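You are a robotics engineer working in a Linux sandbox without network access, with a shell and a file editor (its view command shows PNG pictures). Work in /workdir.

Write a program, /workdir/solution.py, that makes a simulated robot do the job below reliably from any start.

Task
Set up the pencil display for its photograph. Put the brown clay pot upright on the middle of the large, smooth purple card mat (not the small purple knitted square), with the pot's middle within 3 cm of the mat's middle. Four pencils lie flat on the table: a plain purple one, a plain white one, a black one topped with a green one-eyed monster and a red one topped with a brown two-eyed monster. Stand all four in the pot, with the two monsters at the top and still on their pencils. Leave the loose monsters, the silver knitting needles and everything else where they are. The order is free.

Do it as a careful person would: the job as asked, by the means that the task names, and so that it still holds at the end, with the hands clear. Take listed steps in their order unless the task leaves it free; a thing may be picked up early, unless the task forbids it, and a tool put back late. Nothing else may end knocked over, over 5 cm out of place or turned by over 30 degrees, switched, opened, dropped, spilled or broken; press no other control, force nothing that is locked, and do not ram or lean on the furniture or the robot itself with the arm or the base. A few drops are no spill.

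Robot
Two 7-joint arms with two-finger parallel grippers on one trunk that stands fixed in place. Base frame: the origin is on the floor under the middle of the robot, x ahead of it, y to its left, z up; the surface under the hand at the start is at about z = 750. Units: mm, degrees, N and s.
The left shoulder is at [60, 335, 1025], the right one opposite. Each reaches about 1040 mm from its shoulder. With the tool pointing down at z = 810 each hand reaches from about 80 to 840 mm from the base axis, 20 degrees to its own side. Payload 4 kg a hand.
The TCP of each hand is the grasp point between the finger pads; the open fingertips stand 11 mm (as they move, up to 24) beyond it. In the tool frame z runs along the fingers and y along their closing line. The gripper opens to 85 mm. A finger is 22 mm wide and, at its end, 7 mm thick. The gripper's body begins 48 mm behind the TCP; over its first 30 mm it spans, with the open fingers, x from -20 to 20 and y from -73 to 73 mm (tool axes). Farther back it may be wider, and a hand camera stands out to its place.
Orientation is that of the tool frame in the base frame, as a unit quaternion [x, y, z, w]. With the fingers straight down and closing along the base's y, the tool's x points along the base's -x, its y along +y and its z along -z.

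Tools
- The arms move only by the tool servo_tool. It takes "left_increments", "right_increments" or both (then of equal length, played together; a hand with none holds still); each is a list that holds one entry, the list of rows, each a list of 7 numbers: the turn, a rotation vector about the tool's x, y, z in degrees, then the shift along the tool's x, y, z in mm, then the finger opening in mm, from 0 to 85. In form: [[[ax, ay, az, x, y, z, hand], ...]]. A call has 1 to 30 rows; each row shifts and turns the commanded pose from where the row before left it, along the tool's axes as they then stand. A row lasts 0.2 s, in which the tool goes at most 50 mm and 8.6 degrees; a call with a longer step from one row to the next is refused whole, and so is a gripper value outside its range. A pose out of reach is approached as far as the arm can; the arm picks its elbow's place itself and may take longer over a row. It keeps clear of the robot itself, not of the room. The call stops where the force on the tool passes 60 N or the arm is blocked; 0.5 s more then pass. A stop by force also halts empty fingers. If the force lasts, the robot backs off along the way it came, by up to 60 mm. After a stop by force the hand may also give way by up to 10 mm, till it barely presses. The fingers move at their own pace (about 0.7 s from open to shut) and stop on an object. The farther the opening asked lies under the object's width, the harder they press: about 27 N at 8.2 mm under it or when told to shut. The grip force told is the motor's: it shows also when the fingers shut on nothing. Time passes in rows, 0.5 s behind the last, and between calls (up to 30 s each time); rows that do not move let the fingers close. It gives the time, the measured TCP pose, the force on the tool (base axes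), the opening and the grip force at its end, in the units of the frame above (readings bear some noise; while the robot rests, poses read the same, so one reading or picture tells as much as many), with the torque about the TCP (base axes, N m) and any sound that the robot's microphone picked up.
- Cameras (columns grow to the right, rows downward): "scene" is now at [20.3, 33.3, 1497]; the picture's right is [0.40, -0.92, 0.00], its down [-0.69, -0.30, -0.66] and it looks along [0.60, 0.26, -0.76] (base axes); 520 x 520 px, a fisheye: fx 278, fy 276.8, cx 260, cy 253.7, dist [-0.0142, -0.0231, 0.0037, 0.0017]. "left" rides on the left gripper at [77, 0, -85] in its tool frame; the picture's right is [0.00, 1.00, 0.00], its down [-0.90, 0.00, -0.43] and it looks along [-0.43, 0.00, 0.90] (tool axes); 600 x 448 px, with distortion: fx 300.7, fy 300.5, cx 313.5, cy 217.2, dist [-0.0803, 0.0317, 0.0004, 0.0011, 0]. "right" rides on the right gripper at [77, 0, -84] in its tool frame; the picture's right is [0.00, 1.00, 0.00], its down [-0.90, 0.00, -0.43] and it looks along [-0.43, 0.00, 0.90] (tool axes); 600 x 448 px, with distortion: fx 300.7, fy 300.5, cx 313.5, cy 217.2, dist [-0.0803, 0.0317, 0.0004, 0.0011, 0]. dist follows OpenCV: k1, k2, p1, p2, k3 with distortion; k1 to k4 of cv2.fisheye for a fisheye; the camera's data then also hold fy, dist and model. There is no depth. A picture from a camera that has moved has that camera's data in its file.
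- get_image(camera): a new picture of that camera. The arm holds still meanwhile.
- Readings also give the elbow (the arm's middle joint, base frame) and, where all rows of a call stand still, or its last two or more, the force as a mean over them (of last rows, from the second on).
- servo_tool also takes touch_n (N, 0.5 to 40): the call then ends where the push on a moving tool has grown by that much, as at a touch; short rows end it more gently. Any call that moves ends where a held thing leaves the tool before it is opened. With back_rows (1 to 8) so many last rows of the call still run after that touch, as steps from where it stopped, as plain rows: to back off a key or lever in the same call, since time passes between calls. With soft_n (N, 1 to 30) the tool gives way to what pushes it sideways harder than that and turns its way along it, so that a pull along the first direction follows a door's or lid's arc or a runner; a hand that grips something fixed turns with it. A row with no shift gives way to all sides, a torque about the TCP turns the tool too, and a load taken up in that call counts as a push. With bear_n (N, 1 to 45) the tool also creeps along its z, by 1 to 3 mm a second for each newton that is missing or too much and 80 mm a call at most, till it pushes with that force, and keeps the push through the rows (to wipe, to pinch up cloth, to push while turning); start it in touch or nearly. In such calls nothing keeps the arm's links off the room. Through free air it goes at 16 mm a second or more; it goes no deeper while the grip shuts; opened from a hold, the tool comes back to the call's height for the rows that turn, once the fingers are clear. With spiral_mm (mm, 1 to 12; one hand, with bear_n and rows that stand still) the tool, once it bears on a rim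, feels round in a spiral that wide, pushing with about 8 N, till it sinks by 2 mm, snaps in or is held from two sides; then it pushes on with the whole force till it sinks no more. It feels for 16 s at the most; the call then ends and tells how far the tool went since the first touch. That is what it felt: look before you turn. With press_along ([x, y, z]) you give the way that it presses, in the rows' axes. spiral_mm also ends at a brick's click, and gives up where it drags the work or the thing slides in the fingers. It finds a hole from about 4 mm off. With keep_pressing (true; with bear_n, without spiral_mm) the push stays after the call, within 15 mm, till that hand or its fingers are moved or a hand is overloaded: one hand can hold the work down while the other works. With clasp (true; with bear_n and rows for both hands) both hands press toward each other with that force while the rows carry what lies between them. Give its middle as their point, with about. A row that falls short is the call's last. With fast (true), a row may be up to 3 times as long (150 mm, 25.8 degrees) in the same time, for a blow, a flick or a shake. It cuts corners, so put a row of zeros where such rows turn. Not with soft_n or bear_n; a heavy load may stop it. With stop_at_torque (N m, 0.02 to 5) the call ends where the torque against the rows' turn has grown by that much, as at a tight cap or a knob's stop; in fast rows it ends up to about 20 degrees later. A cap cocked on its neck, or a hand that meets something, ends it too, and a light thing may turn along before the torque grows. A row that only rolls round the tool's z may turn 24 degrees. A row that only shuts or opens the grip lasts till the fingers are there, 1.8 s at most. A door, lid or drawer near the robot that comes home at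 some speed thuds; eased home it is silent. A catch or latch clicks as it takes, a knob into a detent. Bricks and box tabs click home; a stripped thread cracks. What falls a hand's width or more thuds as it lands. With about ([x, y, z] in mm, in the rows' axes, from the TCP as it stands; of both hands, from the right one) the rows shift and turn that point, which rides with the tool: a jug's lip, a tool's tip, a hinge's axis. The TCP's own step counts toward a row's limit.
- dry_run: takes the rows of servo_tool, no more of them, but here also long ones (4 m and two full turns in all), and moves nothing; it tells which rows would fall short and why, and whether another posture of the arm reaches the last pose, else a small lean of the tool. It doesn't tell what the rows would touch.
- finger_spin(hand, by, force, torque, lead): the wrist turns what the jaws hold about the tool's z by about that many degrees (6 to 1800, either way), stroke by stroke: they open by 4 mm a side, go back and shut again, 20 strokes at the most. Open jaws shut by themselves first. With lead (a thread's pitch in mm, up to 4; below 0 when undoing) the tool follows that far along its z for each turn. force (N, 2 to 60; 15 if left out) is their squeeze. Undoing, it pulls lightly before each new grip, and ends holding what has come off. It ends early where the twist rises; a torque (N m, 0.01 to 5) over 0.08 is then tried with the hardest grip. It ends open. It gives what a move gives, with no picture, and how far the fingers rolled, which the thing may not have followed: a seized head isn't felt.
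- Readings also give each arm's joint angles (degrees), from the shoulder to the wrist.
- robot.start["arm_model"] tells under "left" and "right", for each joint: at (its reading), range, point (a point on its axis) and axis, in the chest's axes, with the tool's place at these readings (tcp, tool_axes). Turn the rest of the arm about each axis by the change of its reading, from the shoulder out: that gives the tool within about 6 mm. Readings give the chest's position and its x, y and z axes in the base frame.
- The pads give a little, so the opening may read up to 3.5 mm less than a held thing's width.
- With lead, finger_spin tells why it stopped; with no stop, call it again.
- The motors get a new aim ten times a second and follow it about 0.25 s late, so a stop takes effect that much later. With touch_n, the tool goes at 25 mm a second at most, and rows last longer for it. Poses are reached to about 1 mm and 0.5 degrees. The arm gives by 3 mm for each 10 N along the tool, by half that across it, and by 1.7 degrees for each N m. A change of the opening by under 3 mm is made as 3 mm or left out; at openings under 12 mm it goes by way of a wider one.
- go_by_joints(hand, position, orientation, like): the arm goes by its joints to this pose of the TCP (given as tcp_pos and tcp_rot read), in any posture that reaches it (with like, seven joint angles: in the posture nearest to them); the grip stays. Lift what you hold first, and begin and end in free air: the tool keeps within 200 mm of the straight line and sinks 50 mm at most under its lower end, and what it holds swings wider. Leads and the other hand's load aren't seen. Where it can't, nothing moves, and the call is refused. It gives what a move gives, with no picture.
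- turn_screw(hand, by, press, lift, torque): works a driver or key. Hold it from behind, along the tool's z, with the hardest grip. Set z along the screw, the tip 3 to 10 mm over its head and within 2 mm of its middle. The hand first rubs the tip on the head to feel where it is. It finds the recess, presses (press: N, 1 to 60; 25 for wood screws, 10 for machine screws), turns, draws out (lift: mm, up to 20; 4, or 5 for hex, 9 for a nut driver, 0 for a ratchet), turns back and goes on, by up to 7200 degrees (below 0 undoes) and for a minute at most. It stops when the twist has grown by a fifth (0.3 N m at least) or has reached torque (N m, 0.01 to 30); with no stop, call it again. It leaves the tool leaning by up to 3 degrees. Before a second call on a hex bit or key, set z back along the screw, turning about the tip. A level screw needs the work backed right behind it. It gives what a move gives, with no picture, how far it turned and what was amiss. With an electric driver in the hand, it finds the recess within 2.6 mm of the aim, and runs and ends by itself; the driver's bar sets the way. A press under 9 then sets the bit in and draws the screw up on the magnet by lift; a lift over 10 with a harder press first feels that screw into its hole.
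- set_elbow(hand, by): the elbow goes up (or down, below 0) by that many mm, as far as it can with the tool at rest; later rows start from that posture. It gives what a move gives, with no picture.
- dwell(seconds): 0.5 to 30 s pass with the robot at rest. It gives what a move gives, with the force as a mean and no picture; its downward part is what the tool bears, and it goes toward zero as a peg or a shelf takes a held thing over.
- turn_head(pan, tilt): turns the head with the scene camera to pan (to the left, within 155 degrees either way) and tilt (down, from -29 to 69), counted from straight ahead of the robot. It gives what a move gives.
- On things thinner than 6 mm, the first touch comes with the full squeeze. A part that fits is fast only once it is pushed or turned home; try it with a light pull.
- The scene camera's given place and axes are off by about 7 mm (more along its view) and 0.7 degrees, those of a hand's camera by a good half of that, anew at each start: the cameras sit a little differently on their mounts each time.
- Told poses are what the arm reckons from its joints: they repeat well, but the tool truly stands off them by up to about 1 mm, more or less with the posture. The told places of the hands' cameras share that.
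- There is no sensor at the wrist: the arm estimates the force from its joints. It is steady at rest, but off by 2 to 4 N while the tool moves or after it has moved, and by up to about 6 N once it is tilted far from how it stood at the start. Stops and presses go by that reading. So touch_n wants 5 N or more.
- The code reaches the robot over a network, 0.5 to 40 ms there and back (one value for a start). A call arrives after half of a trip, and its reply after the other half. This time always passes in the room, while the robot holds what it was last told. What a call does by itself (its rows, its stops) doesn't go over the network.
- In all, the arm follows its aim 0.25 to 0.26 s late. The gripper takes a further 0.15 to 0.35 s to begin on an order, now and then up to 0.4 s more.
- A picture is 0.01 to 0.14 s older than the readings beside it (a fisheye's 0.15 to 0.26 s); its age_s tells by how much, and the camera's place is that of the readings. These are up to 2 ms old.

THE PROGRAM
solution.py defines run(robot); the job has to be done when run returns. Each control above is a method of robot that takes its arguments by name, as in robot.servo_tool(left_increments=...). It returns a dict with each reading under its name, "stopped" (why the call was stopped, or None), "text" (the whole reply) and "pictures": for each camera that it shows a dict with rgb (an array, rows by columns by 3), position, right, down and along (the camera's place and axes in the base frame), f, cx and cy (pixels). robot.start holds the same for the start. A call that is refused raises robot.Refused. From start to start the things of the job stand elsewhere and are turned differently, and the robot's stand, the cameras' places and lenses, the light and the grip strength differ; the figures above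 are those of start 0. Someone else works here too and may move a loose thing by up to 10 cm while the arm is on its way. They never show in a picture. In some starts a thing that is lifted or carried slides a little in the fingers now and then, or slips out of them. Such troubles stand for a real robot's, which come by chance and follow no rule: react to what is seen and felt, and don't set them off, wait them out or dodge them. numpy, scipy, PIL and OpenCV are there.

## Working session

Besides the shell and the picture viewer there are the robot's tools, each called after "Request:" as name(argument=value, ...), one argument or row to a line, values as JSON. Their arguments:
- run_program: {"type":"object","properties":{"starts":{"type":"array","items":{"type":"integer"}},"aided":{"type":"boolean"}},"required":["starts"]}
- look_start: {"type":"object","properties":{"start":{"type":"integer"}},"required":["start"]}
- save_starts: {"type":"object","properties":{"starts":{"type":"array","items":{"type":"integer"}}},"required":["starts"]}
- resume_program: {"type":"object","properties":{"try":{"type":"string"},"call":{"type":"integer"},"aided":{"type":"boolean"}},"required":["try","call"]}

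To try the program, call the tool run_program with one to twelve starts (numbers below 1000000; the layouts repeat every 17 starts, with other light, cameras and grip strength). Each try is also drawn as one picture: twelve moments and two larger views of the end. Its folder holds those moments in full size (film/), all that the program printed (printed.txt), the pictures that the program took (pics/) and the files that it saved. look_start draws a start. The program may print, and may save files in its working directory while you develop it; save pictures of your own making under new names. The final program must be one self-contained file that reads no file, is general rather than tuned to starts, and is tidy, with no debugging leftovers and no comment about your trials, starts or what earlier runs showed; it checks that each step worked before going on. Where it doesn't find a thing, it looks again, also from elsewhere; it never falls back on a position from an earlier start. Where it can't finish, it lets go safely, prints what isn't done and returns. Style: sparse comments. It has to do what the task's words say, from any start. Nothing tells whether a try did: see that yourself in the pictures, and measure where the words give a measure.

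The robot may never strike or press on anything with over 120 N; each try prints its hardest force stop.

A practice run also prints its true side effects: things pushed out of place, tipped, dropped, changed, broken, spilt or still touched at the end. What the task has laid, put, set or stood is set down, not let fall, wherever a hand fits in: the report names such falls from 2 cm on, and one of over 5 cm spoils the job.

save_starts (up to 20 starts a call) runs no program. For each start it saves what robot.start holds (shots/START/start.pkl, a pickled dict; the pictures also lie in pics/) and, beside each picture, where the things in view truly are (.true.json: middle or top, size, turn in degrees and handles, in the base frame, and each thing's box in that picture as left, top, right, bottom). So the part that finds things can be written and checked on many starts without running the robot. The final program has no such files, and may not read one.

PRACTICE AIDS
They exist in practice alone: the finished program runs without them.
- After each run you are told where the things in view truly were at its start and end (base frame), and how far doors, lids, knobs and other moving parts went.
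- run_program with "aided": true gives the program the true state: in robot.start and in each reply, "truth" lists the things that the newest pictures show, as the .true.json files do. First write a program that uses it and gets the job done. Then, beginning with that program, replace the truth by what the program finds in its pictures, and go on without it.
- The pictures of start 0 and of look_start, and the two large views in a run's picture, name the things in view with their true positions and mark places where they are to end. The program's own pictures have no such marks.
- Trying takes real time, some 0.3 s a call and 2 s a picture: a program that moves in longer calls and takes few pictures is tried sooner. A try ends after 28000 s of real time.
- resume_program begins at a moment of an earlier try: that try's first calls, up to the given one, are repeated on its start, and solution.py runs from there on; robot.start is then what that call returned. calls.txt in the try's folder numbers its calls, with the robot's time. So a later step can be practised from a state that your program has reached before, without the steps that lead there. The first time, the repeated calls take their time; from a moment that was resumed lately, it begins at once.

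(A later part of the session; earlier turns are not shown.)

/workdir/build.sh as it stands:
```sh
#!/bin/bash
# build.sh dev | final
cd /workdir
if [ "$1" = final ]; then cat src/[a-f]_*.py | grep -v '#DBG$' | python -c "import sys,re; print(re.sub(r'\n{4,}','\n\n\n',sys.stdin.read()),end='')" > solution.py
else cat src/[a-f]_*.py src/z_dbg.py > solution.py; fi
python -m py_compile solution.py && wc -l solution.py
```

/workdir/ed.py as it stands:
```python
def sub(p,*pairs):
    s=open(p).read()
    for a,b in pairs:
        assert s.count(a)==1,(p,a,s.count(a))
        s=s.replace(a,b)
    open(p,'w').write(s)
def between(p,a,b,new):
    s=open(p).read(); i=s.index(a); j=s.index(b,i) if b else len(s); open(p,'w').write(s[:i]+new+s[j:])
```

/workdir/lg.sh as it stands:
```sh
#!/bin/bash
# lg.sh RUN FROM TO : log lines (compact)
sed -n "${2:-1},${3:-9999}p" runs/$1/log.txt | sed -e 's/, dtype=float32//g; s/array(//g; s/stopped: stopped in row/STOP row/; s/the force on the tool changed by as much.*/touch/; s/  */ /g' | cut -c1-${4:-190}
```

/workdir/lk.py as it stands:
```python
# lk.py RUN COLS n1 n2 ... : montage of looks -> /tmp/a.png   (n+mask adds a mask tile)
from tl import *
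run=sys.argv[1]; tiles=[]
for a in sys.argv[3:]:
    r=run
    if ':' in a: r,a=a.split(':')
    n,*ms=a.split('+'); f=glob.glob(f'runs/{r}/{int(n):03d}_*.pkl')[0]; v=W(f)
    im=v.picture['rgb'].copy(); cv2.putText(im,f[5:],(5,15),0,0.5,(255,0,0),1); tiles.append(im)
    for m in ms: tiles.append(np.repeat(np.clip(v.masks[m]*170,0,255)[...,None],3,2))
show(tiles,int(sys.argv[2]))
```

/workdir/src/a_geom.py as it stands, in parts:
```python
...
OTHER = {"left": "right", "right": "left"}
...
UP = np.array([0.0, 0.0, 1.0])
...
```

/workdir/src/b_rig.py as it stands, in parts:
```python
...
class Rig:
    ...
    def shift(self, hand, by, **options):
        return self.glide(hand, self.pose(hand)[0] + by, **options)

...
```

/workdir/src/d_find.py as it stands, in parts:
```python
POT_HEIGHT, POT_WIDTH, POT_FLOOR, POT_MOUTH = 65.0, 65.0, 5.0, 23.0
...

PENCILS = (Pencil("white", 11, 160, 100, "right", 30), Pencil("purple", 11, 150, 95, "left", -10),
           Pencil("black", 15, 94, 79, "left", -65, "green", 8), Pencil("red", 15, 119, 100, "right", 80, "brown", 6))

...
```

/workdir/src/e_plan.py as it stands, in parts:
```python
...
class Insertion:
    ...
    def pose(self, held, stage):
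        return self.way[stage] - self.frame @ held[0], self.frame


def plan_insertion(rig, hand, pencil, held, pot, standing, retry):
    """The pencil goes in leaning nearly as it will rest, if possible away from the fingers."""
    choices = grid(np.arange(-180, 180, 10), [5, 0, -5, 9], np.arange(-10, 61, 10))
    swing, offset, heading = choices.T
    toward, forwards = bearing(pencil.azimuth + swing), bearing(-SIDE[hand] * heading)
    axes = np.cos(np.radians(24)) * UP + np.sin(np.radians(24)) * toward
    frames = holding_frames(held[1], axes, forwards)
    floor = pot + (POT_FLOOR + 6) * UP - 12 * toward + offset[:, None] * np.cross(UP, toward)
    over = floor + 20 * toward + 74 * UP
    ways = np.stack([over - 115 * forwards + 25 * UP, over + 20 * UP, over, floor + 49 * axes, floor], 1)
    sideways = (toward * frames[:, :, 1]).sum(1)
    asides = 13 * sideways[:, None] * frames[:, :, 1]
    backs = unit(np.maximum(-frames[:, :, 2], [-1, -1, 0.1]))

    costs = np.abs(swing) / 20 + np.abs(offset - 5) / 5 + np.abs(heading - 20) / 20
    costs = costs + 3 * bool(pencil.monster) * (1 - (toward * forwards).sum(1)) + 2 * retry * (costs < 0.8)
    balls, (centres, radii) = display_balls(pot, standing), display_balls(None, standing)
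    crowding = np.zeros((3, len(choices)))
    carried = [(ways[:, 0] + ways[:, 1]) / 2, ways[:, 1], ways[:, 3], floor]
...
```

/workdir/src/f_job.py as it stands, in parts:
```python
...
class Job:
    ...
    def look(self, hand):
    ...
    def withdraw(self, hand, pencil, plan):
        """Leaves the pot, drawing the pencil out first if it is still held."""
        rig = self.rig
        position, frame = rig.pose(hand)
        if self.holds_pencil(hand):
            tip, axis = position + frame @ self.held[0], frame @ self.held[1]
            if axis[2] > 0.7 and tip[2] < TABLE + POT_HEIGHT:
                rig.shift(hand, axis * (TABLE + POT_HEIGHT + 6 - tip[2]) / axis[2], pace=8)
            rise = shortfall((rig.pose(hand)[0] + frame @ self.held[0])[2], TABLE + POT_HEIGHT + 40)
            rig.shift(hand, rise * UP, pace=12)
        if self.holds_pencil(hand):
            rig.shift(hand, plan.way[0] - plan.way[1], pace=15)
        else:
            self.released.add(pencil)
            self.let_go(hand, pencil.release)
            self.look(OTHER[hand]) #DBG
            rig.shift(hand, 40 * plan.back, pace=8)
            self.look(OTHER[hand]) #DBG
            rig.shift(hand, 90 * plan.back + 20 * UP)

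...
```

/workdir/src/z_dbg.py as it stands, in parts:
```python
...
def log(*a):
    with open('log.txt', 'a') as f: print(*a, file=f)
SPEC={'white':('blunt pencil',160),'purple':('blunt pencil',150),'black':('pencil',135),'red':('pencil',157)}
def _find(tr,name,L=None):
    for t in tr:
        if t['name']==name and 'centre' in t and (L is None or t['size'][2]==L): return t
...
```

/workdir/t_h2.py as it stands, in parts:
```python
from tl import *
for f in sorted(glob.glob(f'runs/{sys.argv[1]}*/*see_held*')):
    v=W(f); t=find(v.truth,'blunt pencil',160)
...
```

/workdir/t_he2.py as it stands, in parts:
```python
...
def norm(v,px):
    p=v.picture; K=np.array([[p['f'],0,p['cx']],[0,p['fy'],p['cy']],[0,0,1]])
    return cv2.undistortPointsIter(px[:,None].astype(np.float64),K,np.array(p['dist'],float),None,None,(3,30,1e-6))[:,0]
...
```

Request:
run_program(
  starts=[1,2,3],
  aided=true,
)

```text
start 1: the program ran to its end; ended at 333 s after 193 calls; force stops 0; side effects: none; picture: runs/010_start1/film.png
truly, at the start (base frame, mm): clay pot middle [627.0, 57.0, 783.0], turned -46.0 degrees; display mat middle [836.0, 50.0, 751.0], turned -90.0 degrees; blunt pencil middle [520.0, 165.0, 754.0], turned -90.0 degrees; clay pot top [627.0, 57.0, 755.0], turned -46.0 degrees; blunt pencil middle [440.0, -90.0, 754.0], turned -90.0 degrees; pencil middle [413.0, 86.0, 761.0], turned -14.0 degrees; pencil middle [309.0, 25.0, 759.0], turned -92.0 degrees; three-eyed monster topper middle [538.0, -161.0, 771.0], turned -76.0 degrees; one-eyed monster topper middle [403.0, 24.0, 765.0], turned -14.0 degrees; row counter button middle [560.0, 285.0, 774.0], slid to -0.0 (shut 0.0, open 4.0); knitting mill crank middle [590.0, 481.0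, 918.0], turned to 0.0 degrees (shut 0.0, open 360.0); row counter middle [570.0, 285.0, 761.0], turned -90.0 degrees; yarn oddment middle [520.0, 350.0, 766.0], turned -90.0 degrees; eyeless monster topper middle [535.0, -259.0, 766.0], turned -98.0 degrees; shaggy monster topper middle [638.0, -185.0, 773.0], turned -110.0 degrees; yarn oddment middle [580.0, 362.0, 766.0], turned -40.0 degrees
truly, at the end (base frame, mm): clay pot middle [837.0, 51.0, 784.0], turned -50.0 degrees; display mat middle [836.0, 50.0, 751.0], turned -90.0 degrees; blunt pencil middle [860.0, 56.0, 820.0], turned -163.0 degrees; clay pot top [837.0, 51.0, 756.0], turned -50.0 degrees; blunt pencil middle [845.0, 75.0, 825.0], turned -107.0 degrees; pencil middle [839.0, 33.0, 812.0], turned 29.0 degrees; pencil middle [824.0, 72.0, 822.0], turned 131.0 degrees; knitting mill crank middle [590.0, 481.0, 918.0], turned to 0.0 degrees (shut 0.0, open 360.0); yarn oddment middle [520.0, 350.0, 766.0], turned -90.0 degrees; eyeless monster topper middle [535.0, -259.0, 766.0], turned -98.0 degrees; knitted square middle [526.0, -384.0, 753.0], its own corners [[487.0, -331.0, 754.0], [494.0, -432.0, 753.0], [563.0, -437.0, 753.0], [556.0, -337.0, 753.0]], 100% lying open; needle ring middle [590.0, 595.0, 901.0], turned to 0.0 degrees (shut 0.0, open 360.0); yarn oddment middle [580.0, 362.0, 766.0], turned -40.0 degrees; row counter middle [570.0, 285.0, 761.0], turned -90.0 degrees; knitted eye middle [510.0, -485.0, 764.0], turned -90.0 degrees; knitted eye middle [550.0, -485.0, 764.0], turned 60.0 degrees
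truly, parts that move: row counter button slides from 0 (shut) to 4 (open) mm: -0 at the start, -0 to -0 on the way, -0 at the end; knitting mill crank turns from 0 (shut) to 360 (open) degrees: 0 at the start, 0 to 0 on the way, 0 at the end; needle ring turns from 0 (shut) to 360 (open) degrees: 0 at the start, 0 to 0 on the way, 0 at the end; counter reset button slides from 0 (shut) to 4 (open) mm: -0 at the start, -0 to -0 on the way, -0 at the end
The display is set up.

start 2: the program ran to its end; ended at 338 s after 201 calls; force stops 0; side effects: none; picture: runs/010_start2/film.png
truly, at the start (base frame, mm): clay pot middle [543.0, -56.0, 783.0], turned 98.0 degrees; display mat middle [836.0, 50.0, 751.0], turned -90.0 degrees; blunt pencil middle [520.0, 165.0, 754.0], turned -90.0 degrees; clay pot top [543.0, -56.0, 755.0], turned 98.0 degrees; blunt pencil middle [440.0, -90.0, 754.0], turned -90.0 degrees; pencil middle [413.0, 86.0, 761.0], turned -14.0 degrees; pencil middle [309.0, 25.0, 759.0], turned -92.0 degrees; three-eyed monster topper middle [538.0, -161.0, 771.0], turned -76.0 degrees; row counter button middle [560.0, 285.0, 774.0], slid to -0.0 (shut 0.0, open 4.0); eyeless monster topper middle [535.0, -259.0, 766.0], turned -98.0 degrees; shaggy monster topper middle [638.0, -185.0, 773.0], turned -110.0 degrees; yarn oddment middle [520.0, 350.0, 766.0], turned -90.0 degrees; knitting mill crank middle [590.0, 481.0, 918.0], turned to 0.0 degrees (shut 0.0, open 360.0); row counter middle [570.0, 285.0, 761.0], turned -90.0 degrees; eyeless monster topper middle [629.0, -256.0, 766.0], turned -80.0 degrees; yarn oddment middle [580.0, 362.0, 766.0], turned -40.0 degrees
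truly, at the end (base frame, mm): clay pot middle [835.0, 52.0, 784.0], turned 97.0 degrees; display mat middle [836.0, 50.0, 751.0], turned -90.0 degrees; blunt pencil middle [857.0, 54.0, 819.0], turned 146.0 degrees; clay pot top [835.0, 52.0, 756.0], turned 97.0 degrees; blunt pencil middle [835.0, 78.0, 824.0], turned -83.0 degrees; pencil middle [846.0, 36.0, 813.0], turned -55.0 degrees; pencil middle [813.0, 69.0, 825.0], turned 127.0 degrees; knitting mill crank middle [590.0, 481.0, 918.0], turned to 0.0 degrees (shut 0.0, open 360.0); yarn oddment middle [520.0, 350.0, 766.0], turned -90.0 degrees; eyeless monster topper middle [535.0, -259.0, 766.0], turned -98.0 degrees; knitted square middle [526.0, -384.0, 753.0], its own corners [[487.0, -331.0, 754.0], [494.0, -432.0, 753.0], [563.0, -437.0, 753.0], [556.0, -337.0, 753.0]], 100% lying open; needle ring middle [590.0, 595.0, 901.0], turned to 0.0 degrees (shut 0.0, open 360.0); yarn oddment middle [580.0, 362.0, 766.0], turned -40.0 degrees; row counter middle [570.0, 285.0, 761.0], turned -90.0 degrees; knitted eye middle [510.0, -485.0, 764.0], turned -90.0 degrees; knitted eye middle [550.0, -485.0, 764.0], turned 60.0 degrees
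truly, parts that move: row counter button slides from 0 (shut) to 4 (open) mm: -0 at the start, -0 to -0 on the way, -0 at the end; knitting mill crank turns from 0 (shut) to 360 (open) degrees: 0 at the start, 0 to 0 on the way, 0 at the end; needle ring turns from 0 (shut) to 360 (open) degrees: 0 at the start, 0 to 0 on the way, 0 at the end
The display is set up.

start 3: the program ran to its end; ended at 306 s after 185 calls; force stops 0; side effects: none; picture: runs/010_start3/film.png
truly, at the start (base frame, mm): clay pot middle [692.0, -107.0, 783.0], turned 175.0 degrees; display mat middle [886.0, -50.0, 751.0], turned -90.0 degrees; blunt pencil middle [570.0, 65.0, 754.0], turned -90.0 degrees; clay pot top [692.0, -107.0, 755.0], turned 175.0 degrees; blunt pencil middle [490.0, -190.0, 754.0], turned -90.0 degrees; pencil middle [463.0, -14.0, 761.0], turned -14.0 degrees; pencil middle [359.0, -75.0, 759.0], turned -92.0 degrees; row counter button middle [610.0, 185.0, 774.0], slid to -0.0 (shut 0.0, open 4.0); three-eyed monster topper middle [588.0, -261.0, 771.0], turned -76.0 degrees; row counter middle [620.0, 185.0, 761.0], turned -90.0 degrees; yarn oddment middle [570.0, 250.0, 766.0], turned -90.0 degrees; one-eyed monster topper middle [453.0, -76.0, 765.0], turned -14.0 degrees; eyeless monster topper middle [585.0, -359.0, 766.0], turned -98.0 degrees; yarn strand middle [684.0, 95.0, 751.0]; yarn oddment middle [630.0, 262.0, 766.0], turned -40.0 degrees; knitting mill crank middle [640.0, 381.0, 918.0], turned to 0.0 degrees (shut 0.0, open 360.0)
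truly, at the end (base frame, mm): clay pot middle [886.0, -50.0, 784.0], turned 175.0 degrees; display mat middle [886.0, -50.0, 751.0], turned -90.0 degrees; blunt pencil middle [890.0, -27.0, 823.0], turned 139.0 degrees; clay pot top [886.0, -50.0, 756.0], turned 175.0 degrees; blunt pencil middle [899.0, -29.0, 824.0], turned -108.0 degrees; pencil middle [904.0, -57.0, 813.0], turned -23.0 degrees; pencil middle [872.0, -29.0, 824.0], turned 120.0 degrees; knitting mill crank middle [640.0, 381.0, 918.0], turned to 0.0 degrees (shut 0.0, open 360.0); needle ring middle [640.0, 495.0, 901.0], turned to 0.0 degrees (shut 0.0, open 360.0); eyeless monster topper middle [585.0, -359.0, 766.0], turned -98.0 degrees; yarn oddment middle [570.0, 250.0, 766.0], turned -90.0 degrees; three-eyed monster topper middle [588.0, -261.0, 771.0], turned -76.0 degrees; yarn oddment middle [630.0, 262.0, 766.0], turned -40.0 degrees; knitted square middle [576.0, -484.0, 753.0], its own corners [[537.0, -431.0, 754.0], [544.0, -532.0, 753.0], [613.0, -537.0, 753.0], [606.0, -437.0, 753.0]], 100% lying open; eyeless monster topper middle [679.0, -356.0, 766.0], turned -80.0 degrees; row counter middle [620.0, 185.0, 761.0], turned -90.0 degrees
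truly, parts that move: row counter button slides from 0 (shut) to 4 (open) mm: -0 at the start, -0 to -0 on the way, -0 at the end; knitting mill crank turns from 0 (shut) to 360 (open) degrees: 0 at the start, 0 to 0 on the way, 0 at the end; needle ring turns from 0 (shut) to 360 (open) degrees: 0 at the start, 0 to 0 on the way, 0 at the end; counter reset button slides from 0 (shut) to 4 (open) mm: -0 at the start, -0 to -0 on the way, -0 at the end
The display is set up.
```

```bash
cd /workdir; for s in 1 2 3; do echo == $s; ./lg.sh 010_start$s | grep "^ pot\|aim\|insertion\|see_held (\|drift\|= mat\|STOP\|^> stand\|REFUS" | grep -v "STOP row 5" | tr '\n' '|' | sed 's/|> stand/\n> stand/g; s/see_held//g' | cut -c1-700; echo; done; ./lg.sh 010_start2 | grep "withdraw\|inspect.*left" | cut -c1-170
```

```text
== 1
 = mat [839. 50.6 750. ] pot None []| STOP row 11 (left hand): touch| = mat [839. 50.6 750. ] pot [838.5 50.7 750. ] []| pot [0.6 0.8 0. ] [[ 7.5, -6.5, 0. ]), [-2. , -0.5, 0. ])]| aim [[ 0.3 0.6 -0.1]| = mat [839. 50.6 750. ] pot [838.5 50.7 750. ] []
> stand right white t99 cpu4| insertion [ 0 5 20] [0. 0. 0.]|  ([0.5, 0. , 2. ]), 0.53, 0.89, 0.85)| drift [ 1. -1.5 0. ]|  ([-0.5, 0. , 8. ]), 0.56, 0.98, 0.79)| drift [ 1. -1.5 0. ]|  ([-1., 0., 0.]), 0.63, 1.0, 0.86)| drift [ 0.5 -1.5 0. ]| pot [ 0.2 -0.1 0. ] [[ 1.5, -1.5, 0. ]), [0., 0., 0.])]| = mat [839. 50.6 750. ] pot [838.7 50.7 750. ] [('white', 33, 35)]| STOP row 4 (left hand): touch
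> stand left purple t155 cpu6| insertion [-30 5 20] [0. 1.5 0. ]|  ([0.5, 0. , 2. ]), 0.62, 0.97, 0.86)| drift [-2. -0.5 0. ]|  ([-0.5, 1. , 0. ]), 0.52, 0.89, 0.82)| drift [-2. -0.5 0. ]|  ([0.5, 0. , 0. ]), 0.53, 0.87, 0.86)| drift [0. 0.5 0. ]| pot [-0.7 -0.9 0. ] [[ 0.5, -2. , 0. ]), [-2., -2., 0.])]| = mat [839. 50.6 750. ] pot [838. 49.8 750. ] [('white', 54, 33), ('purple', -49, 35)]
> stand left black t214 cpu8| insertion [-20 0 20] [2.9 1.4 0. ]|  ([-0.5, -1. , -2. ]), 0.71, 0.91, 0.64)| drift [1. 1.5 0. ]|  ([0.5, 0.5, 2. ]), 0.78, 1.0, 0.66)| drift [0.5 1. 0. ]|  ([ 1., -1., -1.]), 0.69, 0.9, 0.61)| drift [-2. 0. 0.]| pot [-2. 0.2 0. ] [[-1., -1., 0.]), [-2. , 0.5, 0. ])]| = mat [839. 50.6 750. ] pot [836. 50. 750.] [('white', 67, 35), ('black', -74, 32), ('purple', -11, 33)]
> stand right red t275 cpu11| insertion [20 5 20] [0.4 1. 0. ]|  ([-1. , 0.5, 2. ]), 0.8, 0.95, 0.72)| drift [-2. 2. 0.]|  ([ 0.5, -1. , 0. ]), 0.79, 0.92, 0.73)| drift [-2. 2. 0.]|  ([ 0.5, -1.5, 1. ]), 0.77, 0.95, 0.68)| drift [-2. 2. 0.]| pot [-0.5 -0.1 0. ] [[-2., 2., 0.]), [-2., -2., 0.])]| = mat [839. 50.6 750. ] pot [835.5 49.9 750. ] [('white', 47, 33), ('red', 111, 33), ('black', -81, 33), ('purple', -11, 32)]|

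== 2
 = mat [833.6 52.8 750. ] pot None []| STOP row 11 (left hand): touch| = mat [833.6 52.8 750. ] pot [835.6 52.2 750. ] []| pot [1.1 2.8 0. ] [[0.5, 2. , 0. ]), [ 7.5, 10. , 0. ])]| aim [[ 0.3 -0.1 -0. ]| = mat [833.6 52.8 750. ] pot [835.6 52.2 750. ] []
> stand right white t103 cpu4| insertion [ 0 5 20] [0. 0. 0.]|  ([0.5, 1. , 3. ]), 0.54, 0.88, 0.86)| drift [0. 0. 0.]|  ([-1., -1., 0.]), 0.51, 0.9, 0.83)| drift [0. 0. 0.]|  ([0.5, 0. , 0. ]), 0.64, 1.0, 0.86)| drift [0. 0. 0.]| pot [-0.3 -0.1 0. ] [[0., 0., 0.]), [-2., -2., 0.])]| = mat [833.6 52.8 750. ] pot [835.4 52.1 750. ] [('white', 27, 35)]
> stand left purple t160 cpu7| insertion [-30 5 20] [0. 1.3 0. ]|  ([ 0. , 0.5, -1. ]), 0.61, 1.0, 0.82)| drift [3. 2.5 0. ]|  ([ 0. , 1.5, -2. ]), 0.44, 0.95, 0.64)| drift [3. 3. 0.]|  ([0.5, 0.5, 2. ]), 0.57, 0.95, 0.82)| drift [2.5 2.5 0. ]| pot [0.8 0.1 0. ] [[0.5, 0. , 0. ]), [3. , 2.5, 0. ])]| = mat [833.6 52.8 750. ] pot [836.2 52.2 750. ] [('purple', -41, 33), ('white', 43, 34)]
> stand left black t218 cpu9| insertion [-20 5 20] [3.9 1.2 0. ]|  ([ 1. , 0.5, -5. ]), 0.68, 0.86, 0.64)| drift [2. 2.5 0. ]|  ([0., 0., 1.]), 0.78, 1.0, 0.64)| drift [2. 2.5 0. ]|  ([-2.5, 1.5, -2. ]), 0.69, 0.96, 0.56)| drift [1.5 2. 0. ]| pot [-0.1 -0.2 0. ] [[ 1., -1., 0.]), [-2., -2., 0.])]| = mat [833.6 52.8 750. ] pot [836. 52.1 750. ] [('purple', -8, 32), ('white', 75, 33), ('black', -93, 27)]| STOP row 4 (right hand): touch
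> stand right red t279 cpu11| insertion [40 5 30] [0. 0.6 0. ]|  ([0., 0., 4.]), 0.8, 0.99, 0.68)| drift [ 0. -0.5 0. ]|  ([ 0. , -0.5, 0. ]), 0.79, 0.97, 0.69)| drift [ 0. -0.5 0. ]|  ([0.5, 0. , 3. ]), 0.77, 0.95, 0.68)| drift [ 0.5 -0.5 0. ]| pot [0.3 0.1 0. ] [[ 0.5, -0.5, 0. ]), [2., 2., 0.])]| = mat [833.6 52.8 750. ] pot [836.4 52.2 750. ] [('purple', -10, 31), ('red', 135, 36), ('white', 72, 32), ('black', -74, 28)]|

== 3
 = mat [884.8 -51.1 750. ] pot None []| STOP row 11 (right hand): touch| = mat [884.8 -51.1 750. ] pot [885.9 -49.6 750. ] []| pot [-0.5 -0.3 0. ] [[-0.5, 0. , 0. ]), [-2., -2., 0.])]| aim [[-0.1 -0. 0. ]| = mat [884.8 -51.1 750. ] pot [885.9 -49.6 750. ] []
> stand right white t88 cpu4| insertion [ 0 5 20] [0. 0. 0.]|  ([0.5, 1. , 0. ]), 0.52, 0.89, 0.82)| drift [0. 0. 0.]|  ([-0.5, 0. , 2. ]), 0.58, 0.98, 0.85)| drift [0. 0. 0.]|  ([-0.5, 0. , 0. ]), 0.65, 1.0, 0.86)| drift [-0.5 0. 0. ]| pot [ 1. -0.2 0. ] [[-0.5, 0.5, 0. ]), [5., 4., 0.])]| = mat [884.8 -51.1 750. ] pot [886.9 -49.8 750. ] [('white', 25, 35)]
> stand left purple t144 cpu6| insertion [40 9 20] [0. 0.2 0. ]|  ([ 0., 0., -3.]), 0.56, 0.99, 0.75)| drift [4. 4.5 0. ]|  ([0., 2., 1.]), 0.55, 0.98, 0.77)| drift [4. 4.5 0. ]|  ([ 0.5, -1. , 0. ]), 0.54, 0.91, 0.82)| drift [4. 4.5 0. ]| pot [-0.1 0.3 0. ] [[-2.5, 2. , 0. ]), [4. , 4.5, 0. ])]| = mat [884.8 -51.1 750. ] pot [886.8 -49.5 750. ] [('purple', 27, 34), ('white', 28, 34)]
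> stand left black t200 cpu8| insertion [ 0 5 20] [3.4 1.4 0. ]|  ([ 2., -2., -4.]), 0.78, 0.98, 0.67)| drift [4. 4. 0.]|  ([ 0., -1., 3.]), 0.76, 0.94, 0.68)| drift [4. 4. 0.]|  ([-2. , 2.5, -3. ]), 0.74, 0.96, 0.65)| drift [4. 4. 0.]| pot [-0.5 -0.7 0. ] [[-2., 0., 0.]), [4., 4., 0.])]| = mat [884.8 -51.1 750. ] pot [886.3 -50.2 750. ] [('purple', 55, 30), ('black', -54, 26), ('white', 55, 34)]
> stand right red t262 cpu11| insertion [20 5 40] [0.1 0.9 0. ]|  ([0., 0., 2.]), 0.78, 0.98, 0.73)| drift [-1.5 0.5 0. ]|  ([-1.5, 1.5, 0. ]), 0.73, 0.86, 0.73)| drift [-1.5 0.5 0. ]|  ([ 1. , -0.5, 1. ]), 0.76, 0.93, 0.68)| drift [-1.5 0.5 0. ]| pot [ 0. -0.2 0. ] [[-1.5, 0.5, 0. ]), [4.5, 4.5, 0. ])]| = mat [884.8 -51.1 750. ] pot [886.4 -50.4 750. ] [('black', -71, 26), ('red', 109, 32), ('purple', 45, 26), ('white', 44, 32)]|

> withdraw right white t125 cpu5
 look 24 withdraw left t125 pot(834,53,784)/0 white(856,65,822)/35 purple(520,165,754)/90 black(413,86,761)/82 red(309,25,759)/84
 look 25 withdraw left t126 pot(834,53,784)/0 white(856,65,822)/35 purple(520,165,754)/90 black(413,86,761)/82 red(309,25,759)/84
> withdraw left purple t184 cpu8
 look 35 withdraw right t184 pot(834,53,784)/0 white(847,75,823)/34 purple(855,43,819)/34 black(413,86,761)/82 red(309,25,759)/84
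 look 36 withdraw right t186 pot(834,53,784)/0 white(847,75,823)/34 purple(855,43,819)/34 black(413,86,761)/82 red(309,25,759)/84
> withdraw left black t241 cpu10
 look 46 withdraw right t241 pot(835,52,784)/0 white(833,77,824)/33 purple(857,53,819)/35 black(846,36,813)/33 red(309,25,759)/84
 look 47 withdraw right t243 pot(835,52,784)/0 white(833,77,824)/33 purple(857,53,819)/34 black(846,36,813)/33 red(309,25,759)/84
> withdraw right red t302 cpu12
 look 57 withdraw left t302 pot(835,52,784)/0 white(835,78,824)/32 purple(857,54,819)/34 black(846,36,813)/33 red(814,68,824)/38
 look 58 withdraw left t304 pot(835,52,784)/0 white(835,78,824)/32 purple(857,54,819)/34 black(846,36,813)/33 red(813,69,825)/40
 look 61 inspect left t323 pot(835,52,784)/0 white(835,78,824)/32 purple(857,54,819)/34 black(846,36,813)/33 red(813,69,825)/40
```

View /workdir/runs/010_start2/film.png

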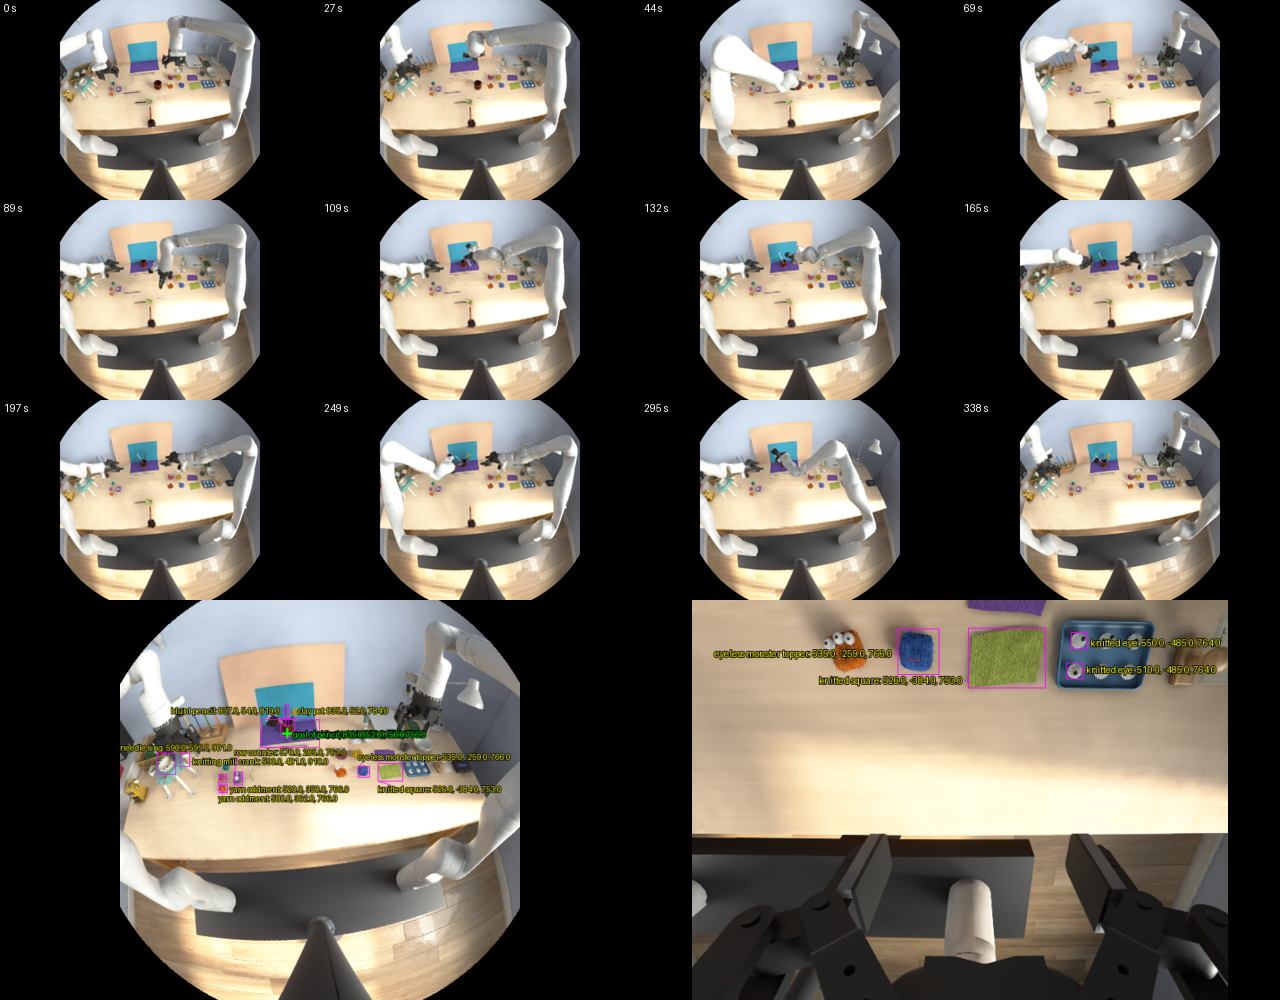

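```bash
cd /workdir && python - <<'E'
from ed import *
sub('src/e_plan.py',('''    floor = pot + (POT_FLOOR + 6) * UP - 12 * toward + offset[:, None] * np.cross(UP, toward)
    over = floor + 20 * toward + 74 * UP
    ways = np.stack([over - 115 * forwards + 25 * UP, over + 20 * UP, over, floor + 49 * axes, floor], 1)
''','''    lift = np.clip(87 + held[0][0] / held[1][0], 2, 15)
    floor = pot + (POT_FLOOR + lift) * UP - 12 * toward + offset[:, None] * np.cross(UP, toward)
    over = floor + 20 * toward + (80 - lift) * UP
    ways = np.stack([over - 115 * forwards + 25 * UP, over + 20 * UP, over, floor + (55 - lift) * axes, floor], 1)
'''))
sub('src/d_find.py',('100, "right", 30)','100, "right", 10)'),('95, "left", -10)','95, "left", 10)'),('94, 79, "left"','94, 80, "left"'))
sub('src/f_job.py',('''            self.look(OTHER[hand]) #DBG
            rig.shift(hand, 40 * plan.back, pace=8)
            self.look(OTHER[hand]) #DBG
''','''            rig.shift(hand, 40 * plan.back, pace=8)
'''))
open('src/z_dbg.py','a').write('''
_see=Job.see_held
def see_held(self,hand,pencil):
    r=_see(self,hand,pencil); tr=self.rig.state.get('truth'); t=tr and _find(tr,*SPEC[pencil.colour])
    if t:
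        p,f=self.rig.pose(hand)
        log('   helderr',pencil.colour,(np.array(t['centre'])-p)@f-self.held[0]-self.held[1]*SPEC[pencil.colour][1]/2,'tilt%.0f'%(t['tilt']-np.degrees(np.arccos((f@self.held[1])[2]))),'held',*self.held,r)
    return r
Job.see_held=see_held
''')
E
cat > sm.py <<'E'
# sm.py NNN : compact summary of a batch
import sys,glob,re,numpy as np
for d in sorted(glob.glob(f'runs/{sys.argv[1]}_*'),key=lambda d:int(d.split('start')[1])):
    L=open(d+'/log.txt').read().splitlines(); out=[]; last={}; hist={}
    for i,l in enumerate(L):
        if l.startswith('  look'):
            for k,x,y,z,t in re.findall(r'(\w+)\((-?\d+),(-?\d+),(-?\d+)\)/(\d+)',l):
                p=np.array([x,y,z],float); q=last.get(k)
                if q is not None and 'place_pot' not in l and max(p[2],q[0][2])<(790 if k=='pot' else 780) and np.linalg.norm(p-q[0])>12: out.append(f'{i}:MOVE {k} {q[0].astype(int)}>{p.astype(int)}')
                last[k]=(p,int(t))
        elif l.startswith('TROUBLE'): out.append(f'{i}:'+l[12:60])
        elif 'REFUSED' in l: out.append(f'{i}:REFUSED')
        elif 'stopped:' in l and 'force on the tool changed' not in l: out.append(f'{i}:'+l[12:80])
        elif 'helderr' in l and l.endswith('True'): out.append(f'{i}:slip '+l.split()[1]+' '+l.split('held ')[1])
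        elif l.startswith('> lay_down'): out.append(f'{i}:lay')
    pot=last.get('pot')
    print(d[5:],L[-1][:8],*[f'{k[0]}{k[-1]}:{np.degrees(np.arctan2(*(v[0]-pot[0])[1::-1])):.0f}/{v[1]}/z{v[0][2]:.0f}' for k,v in last.items() if k!='pot'],'|',' | '.join(out)[:900])
E
./build.sh dev
```

```text
1311 solution.py
```

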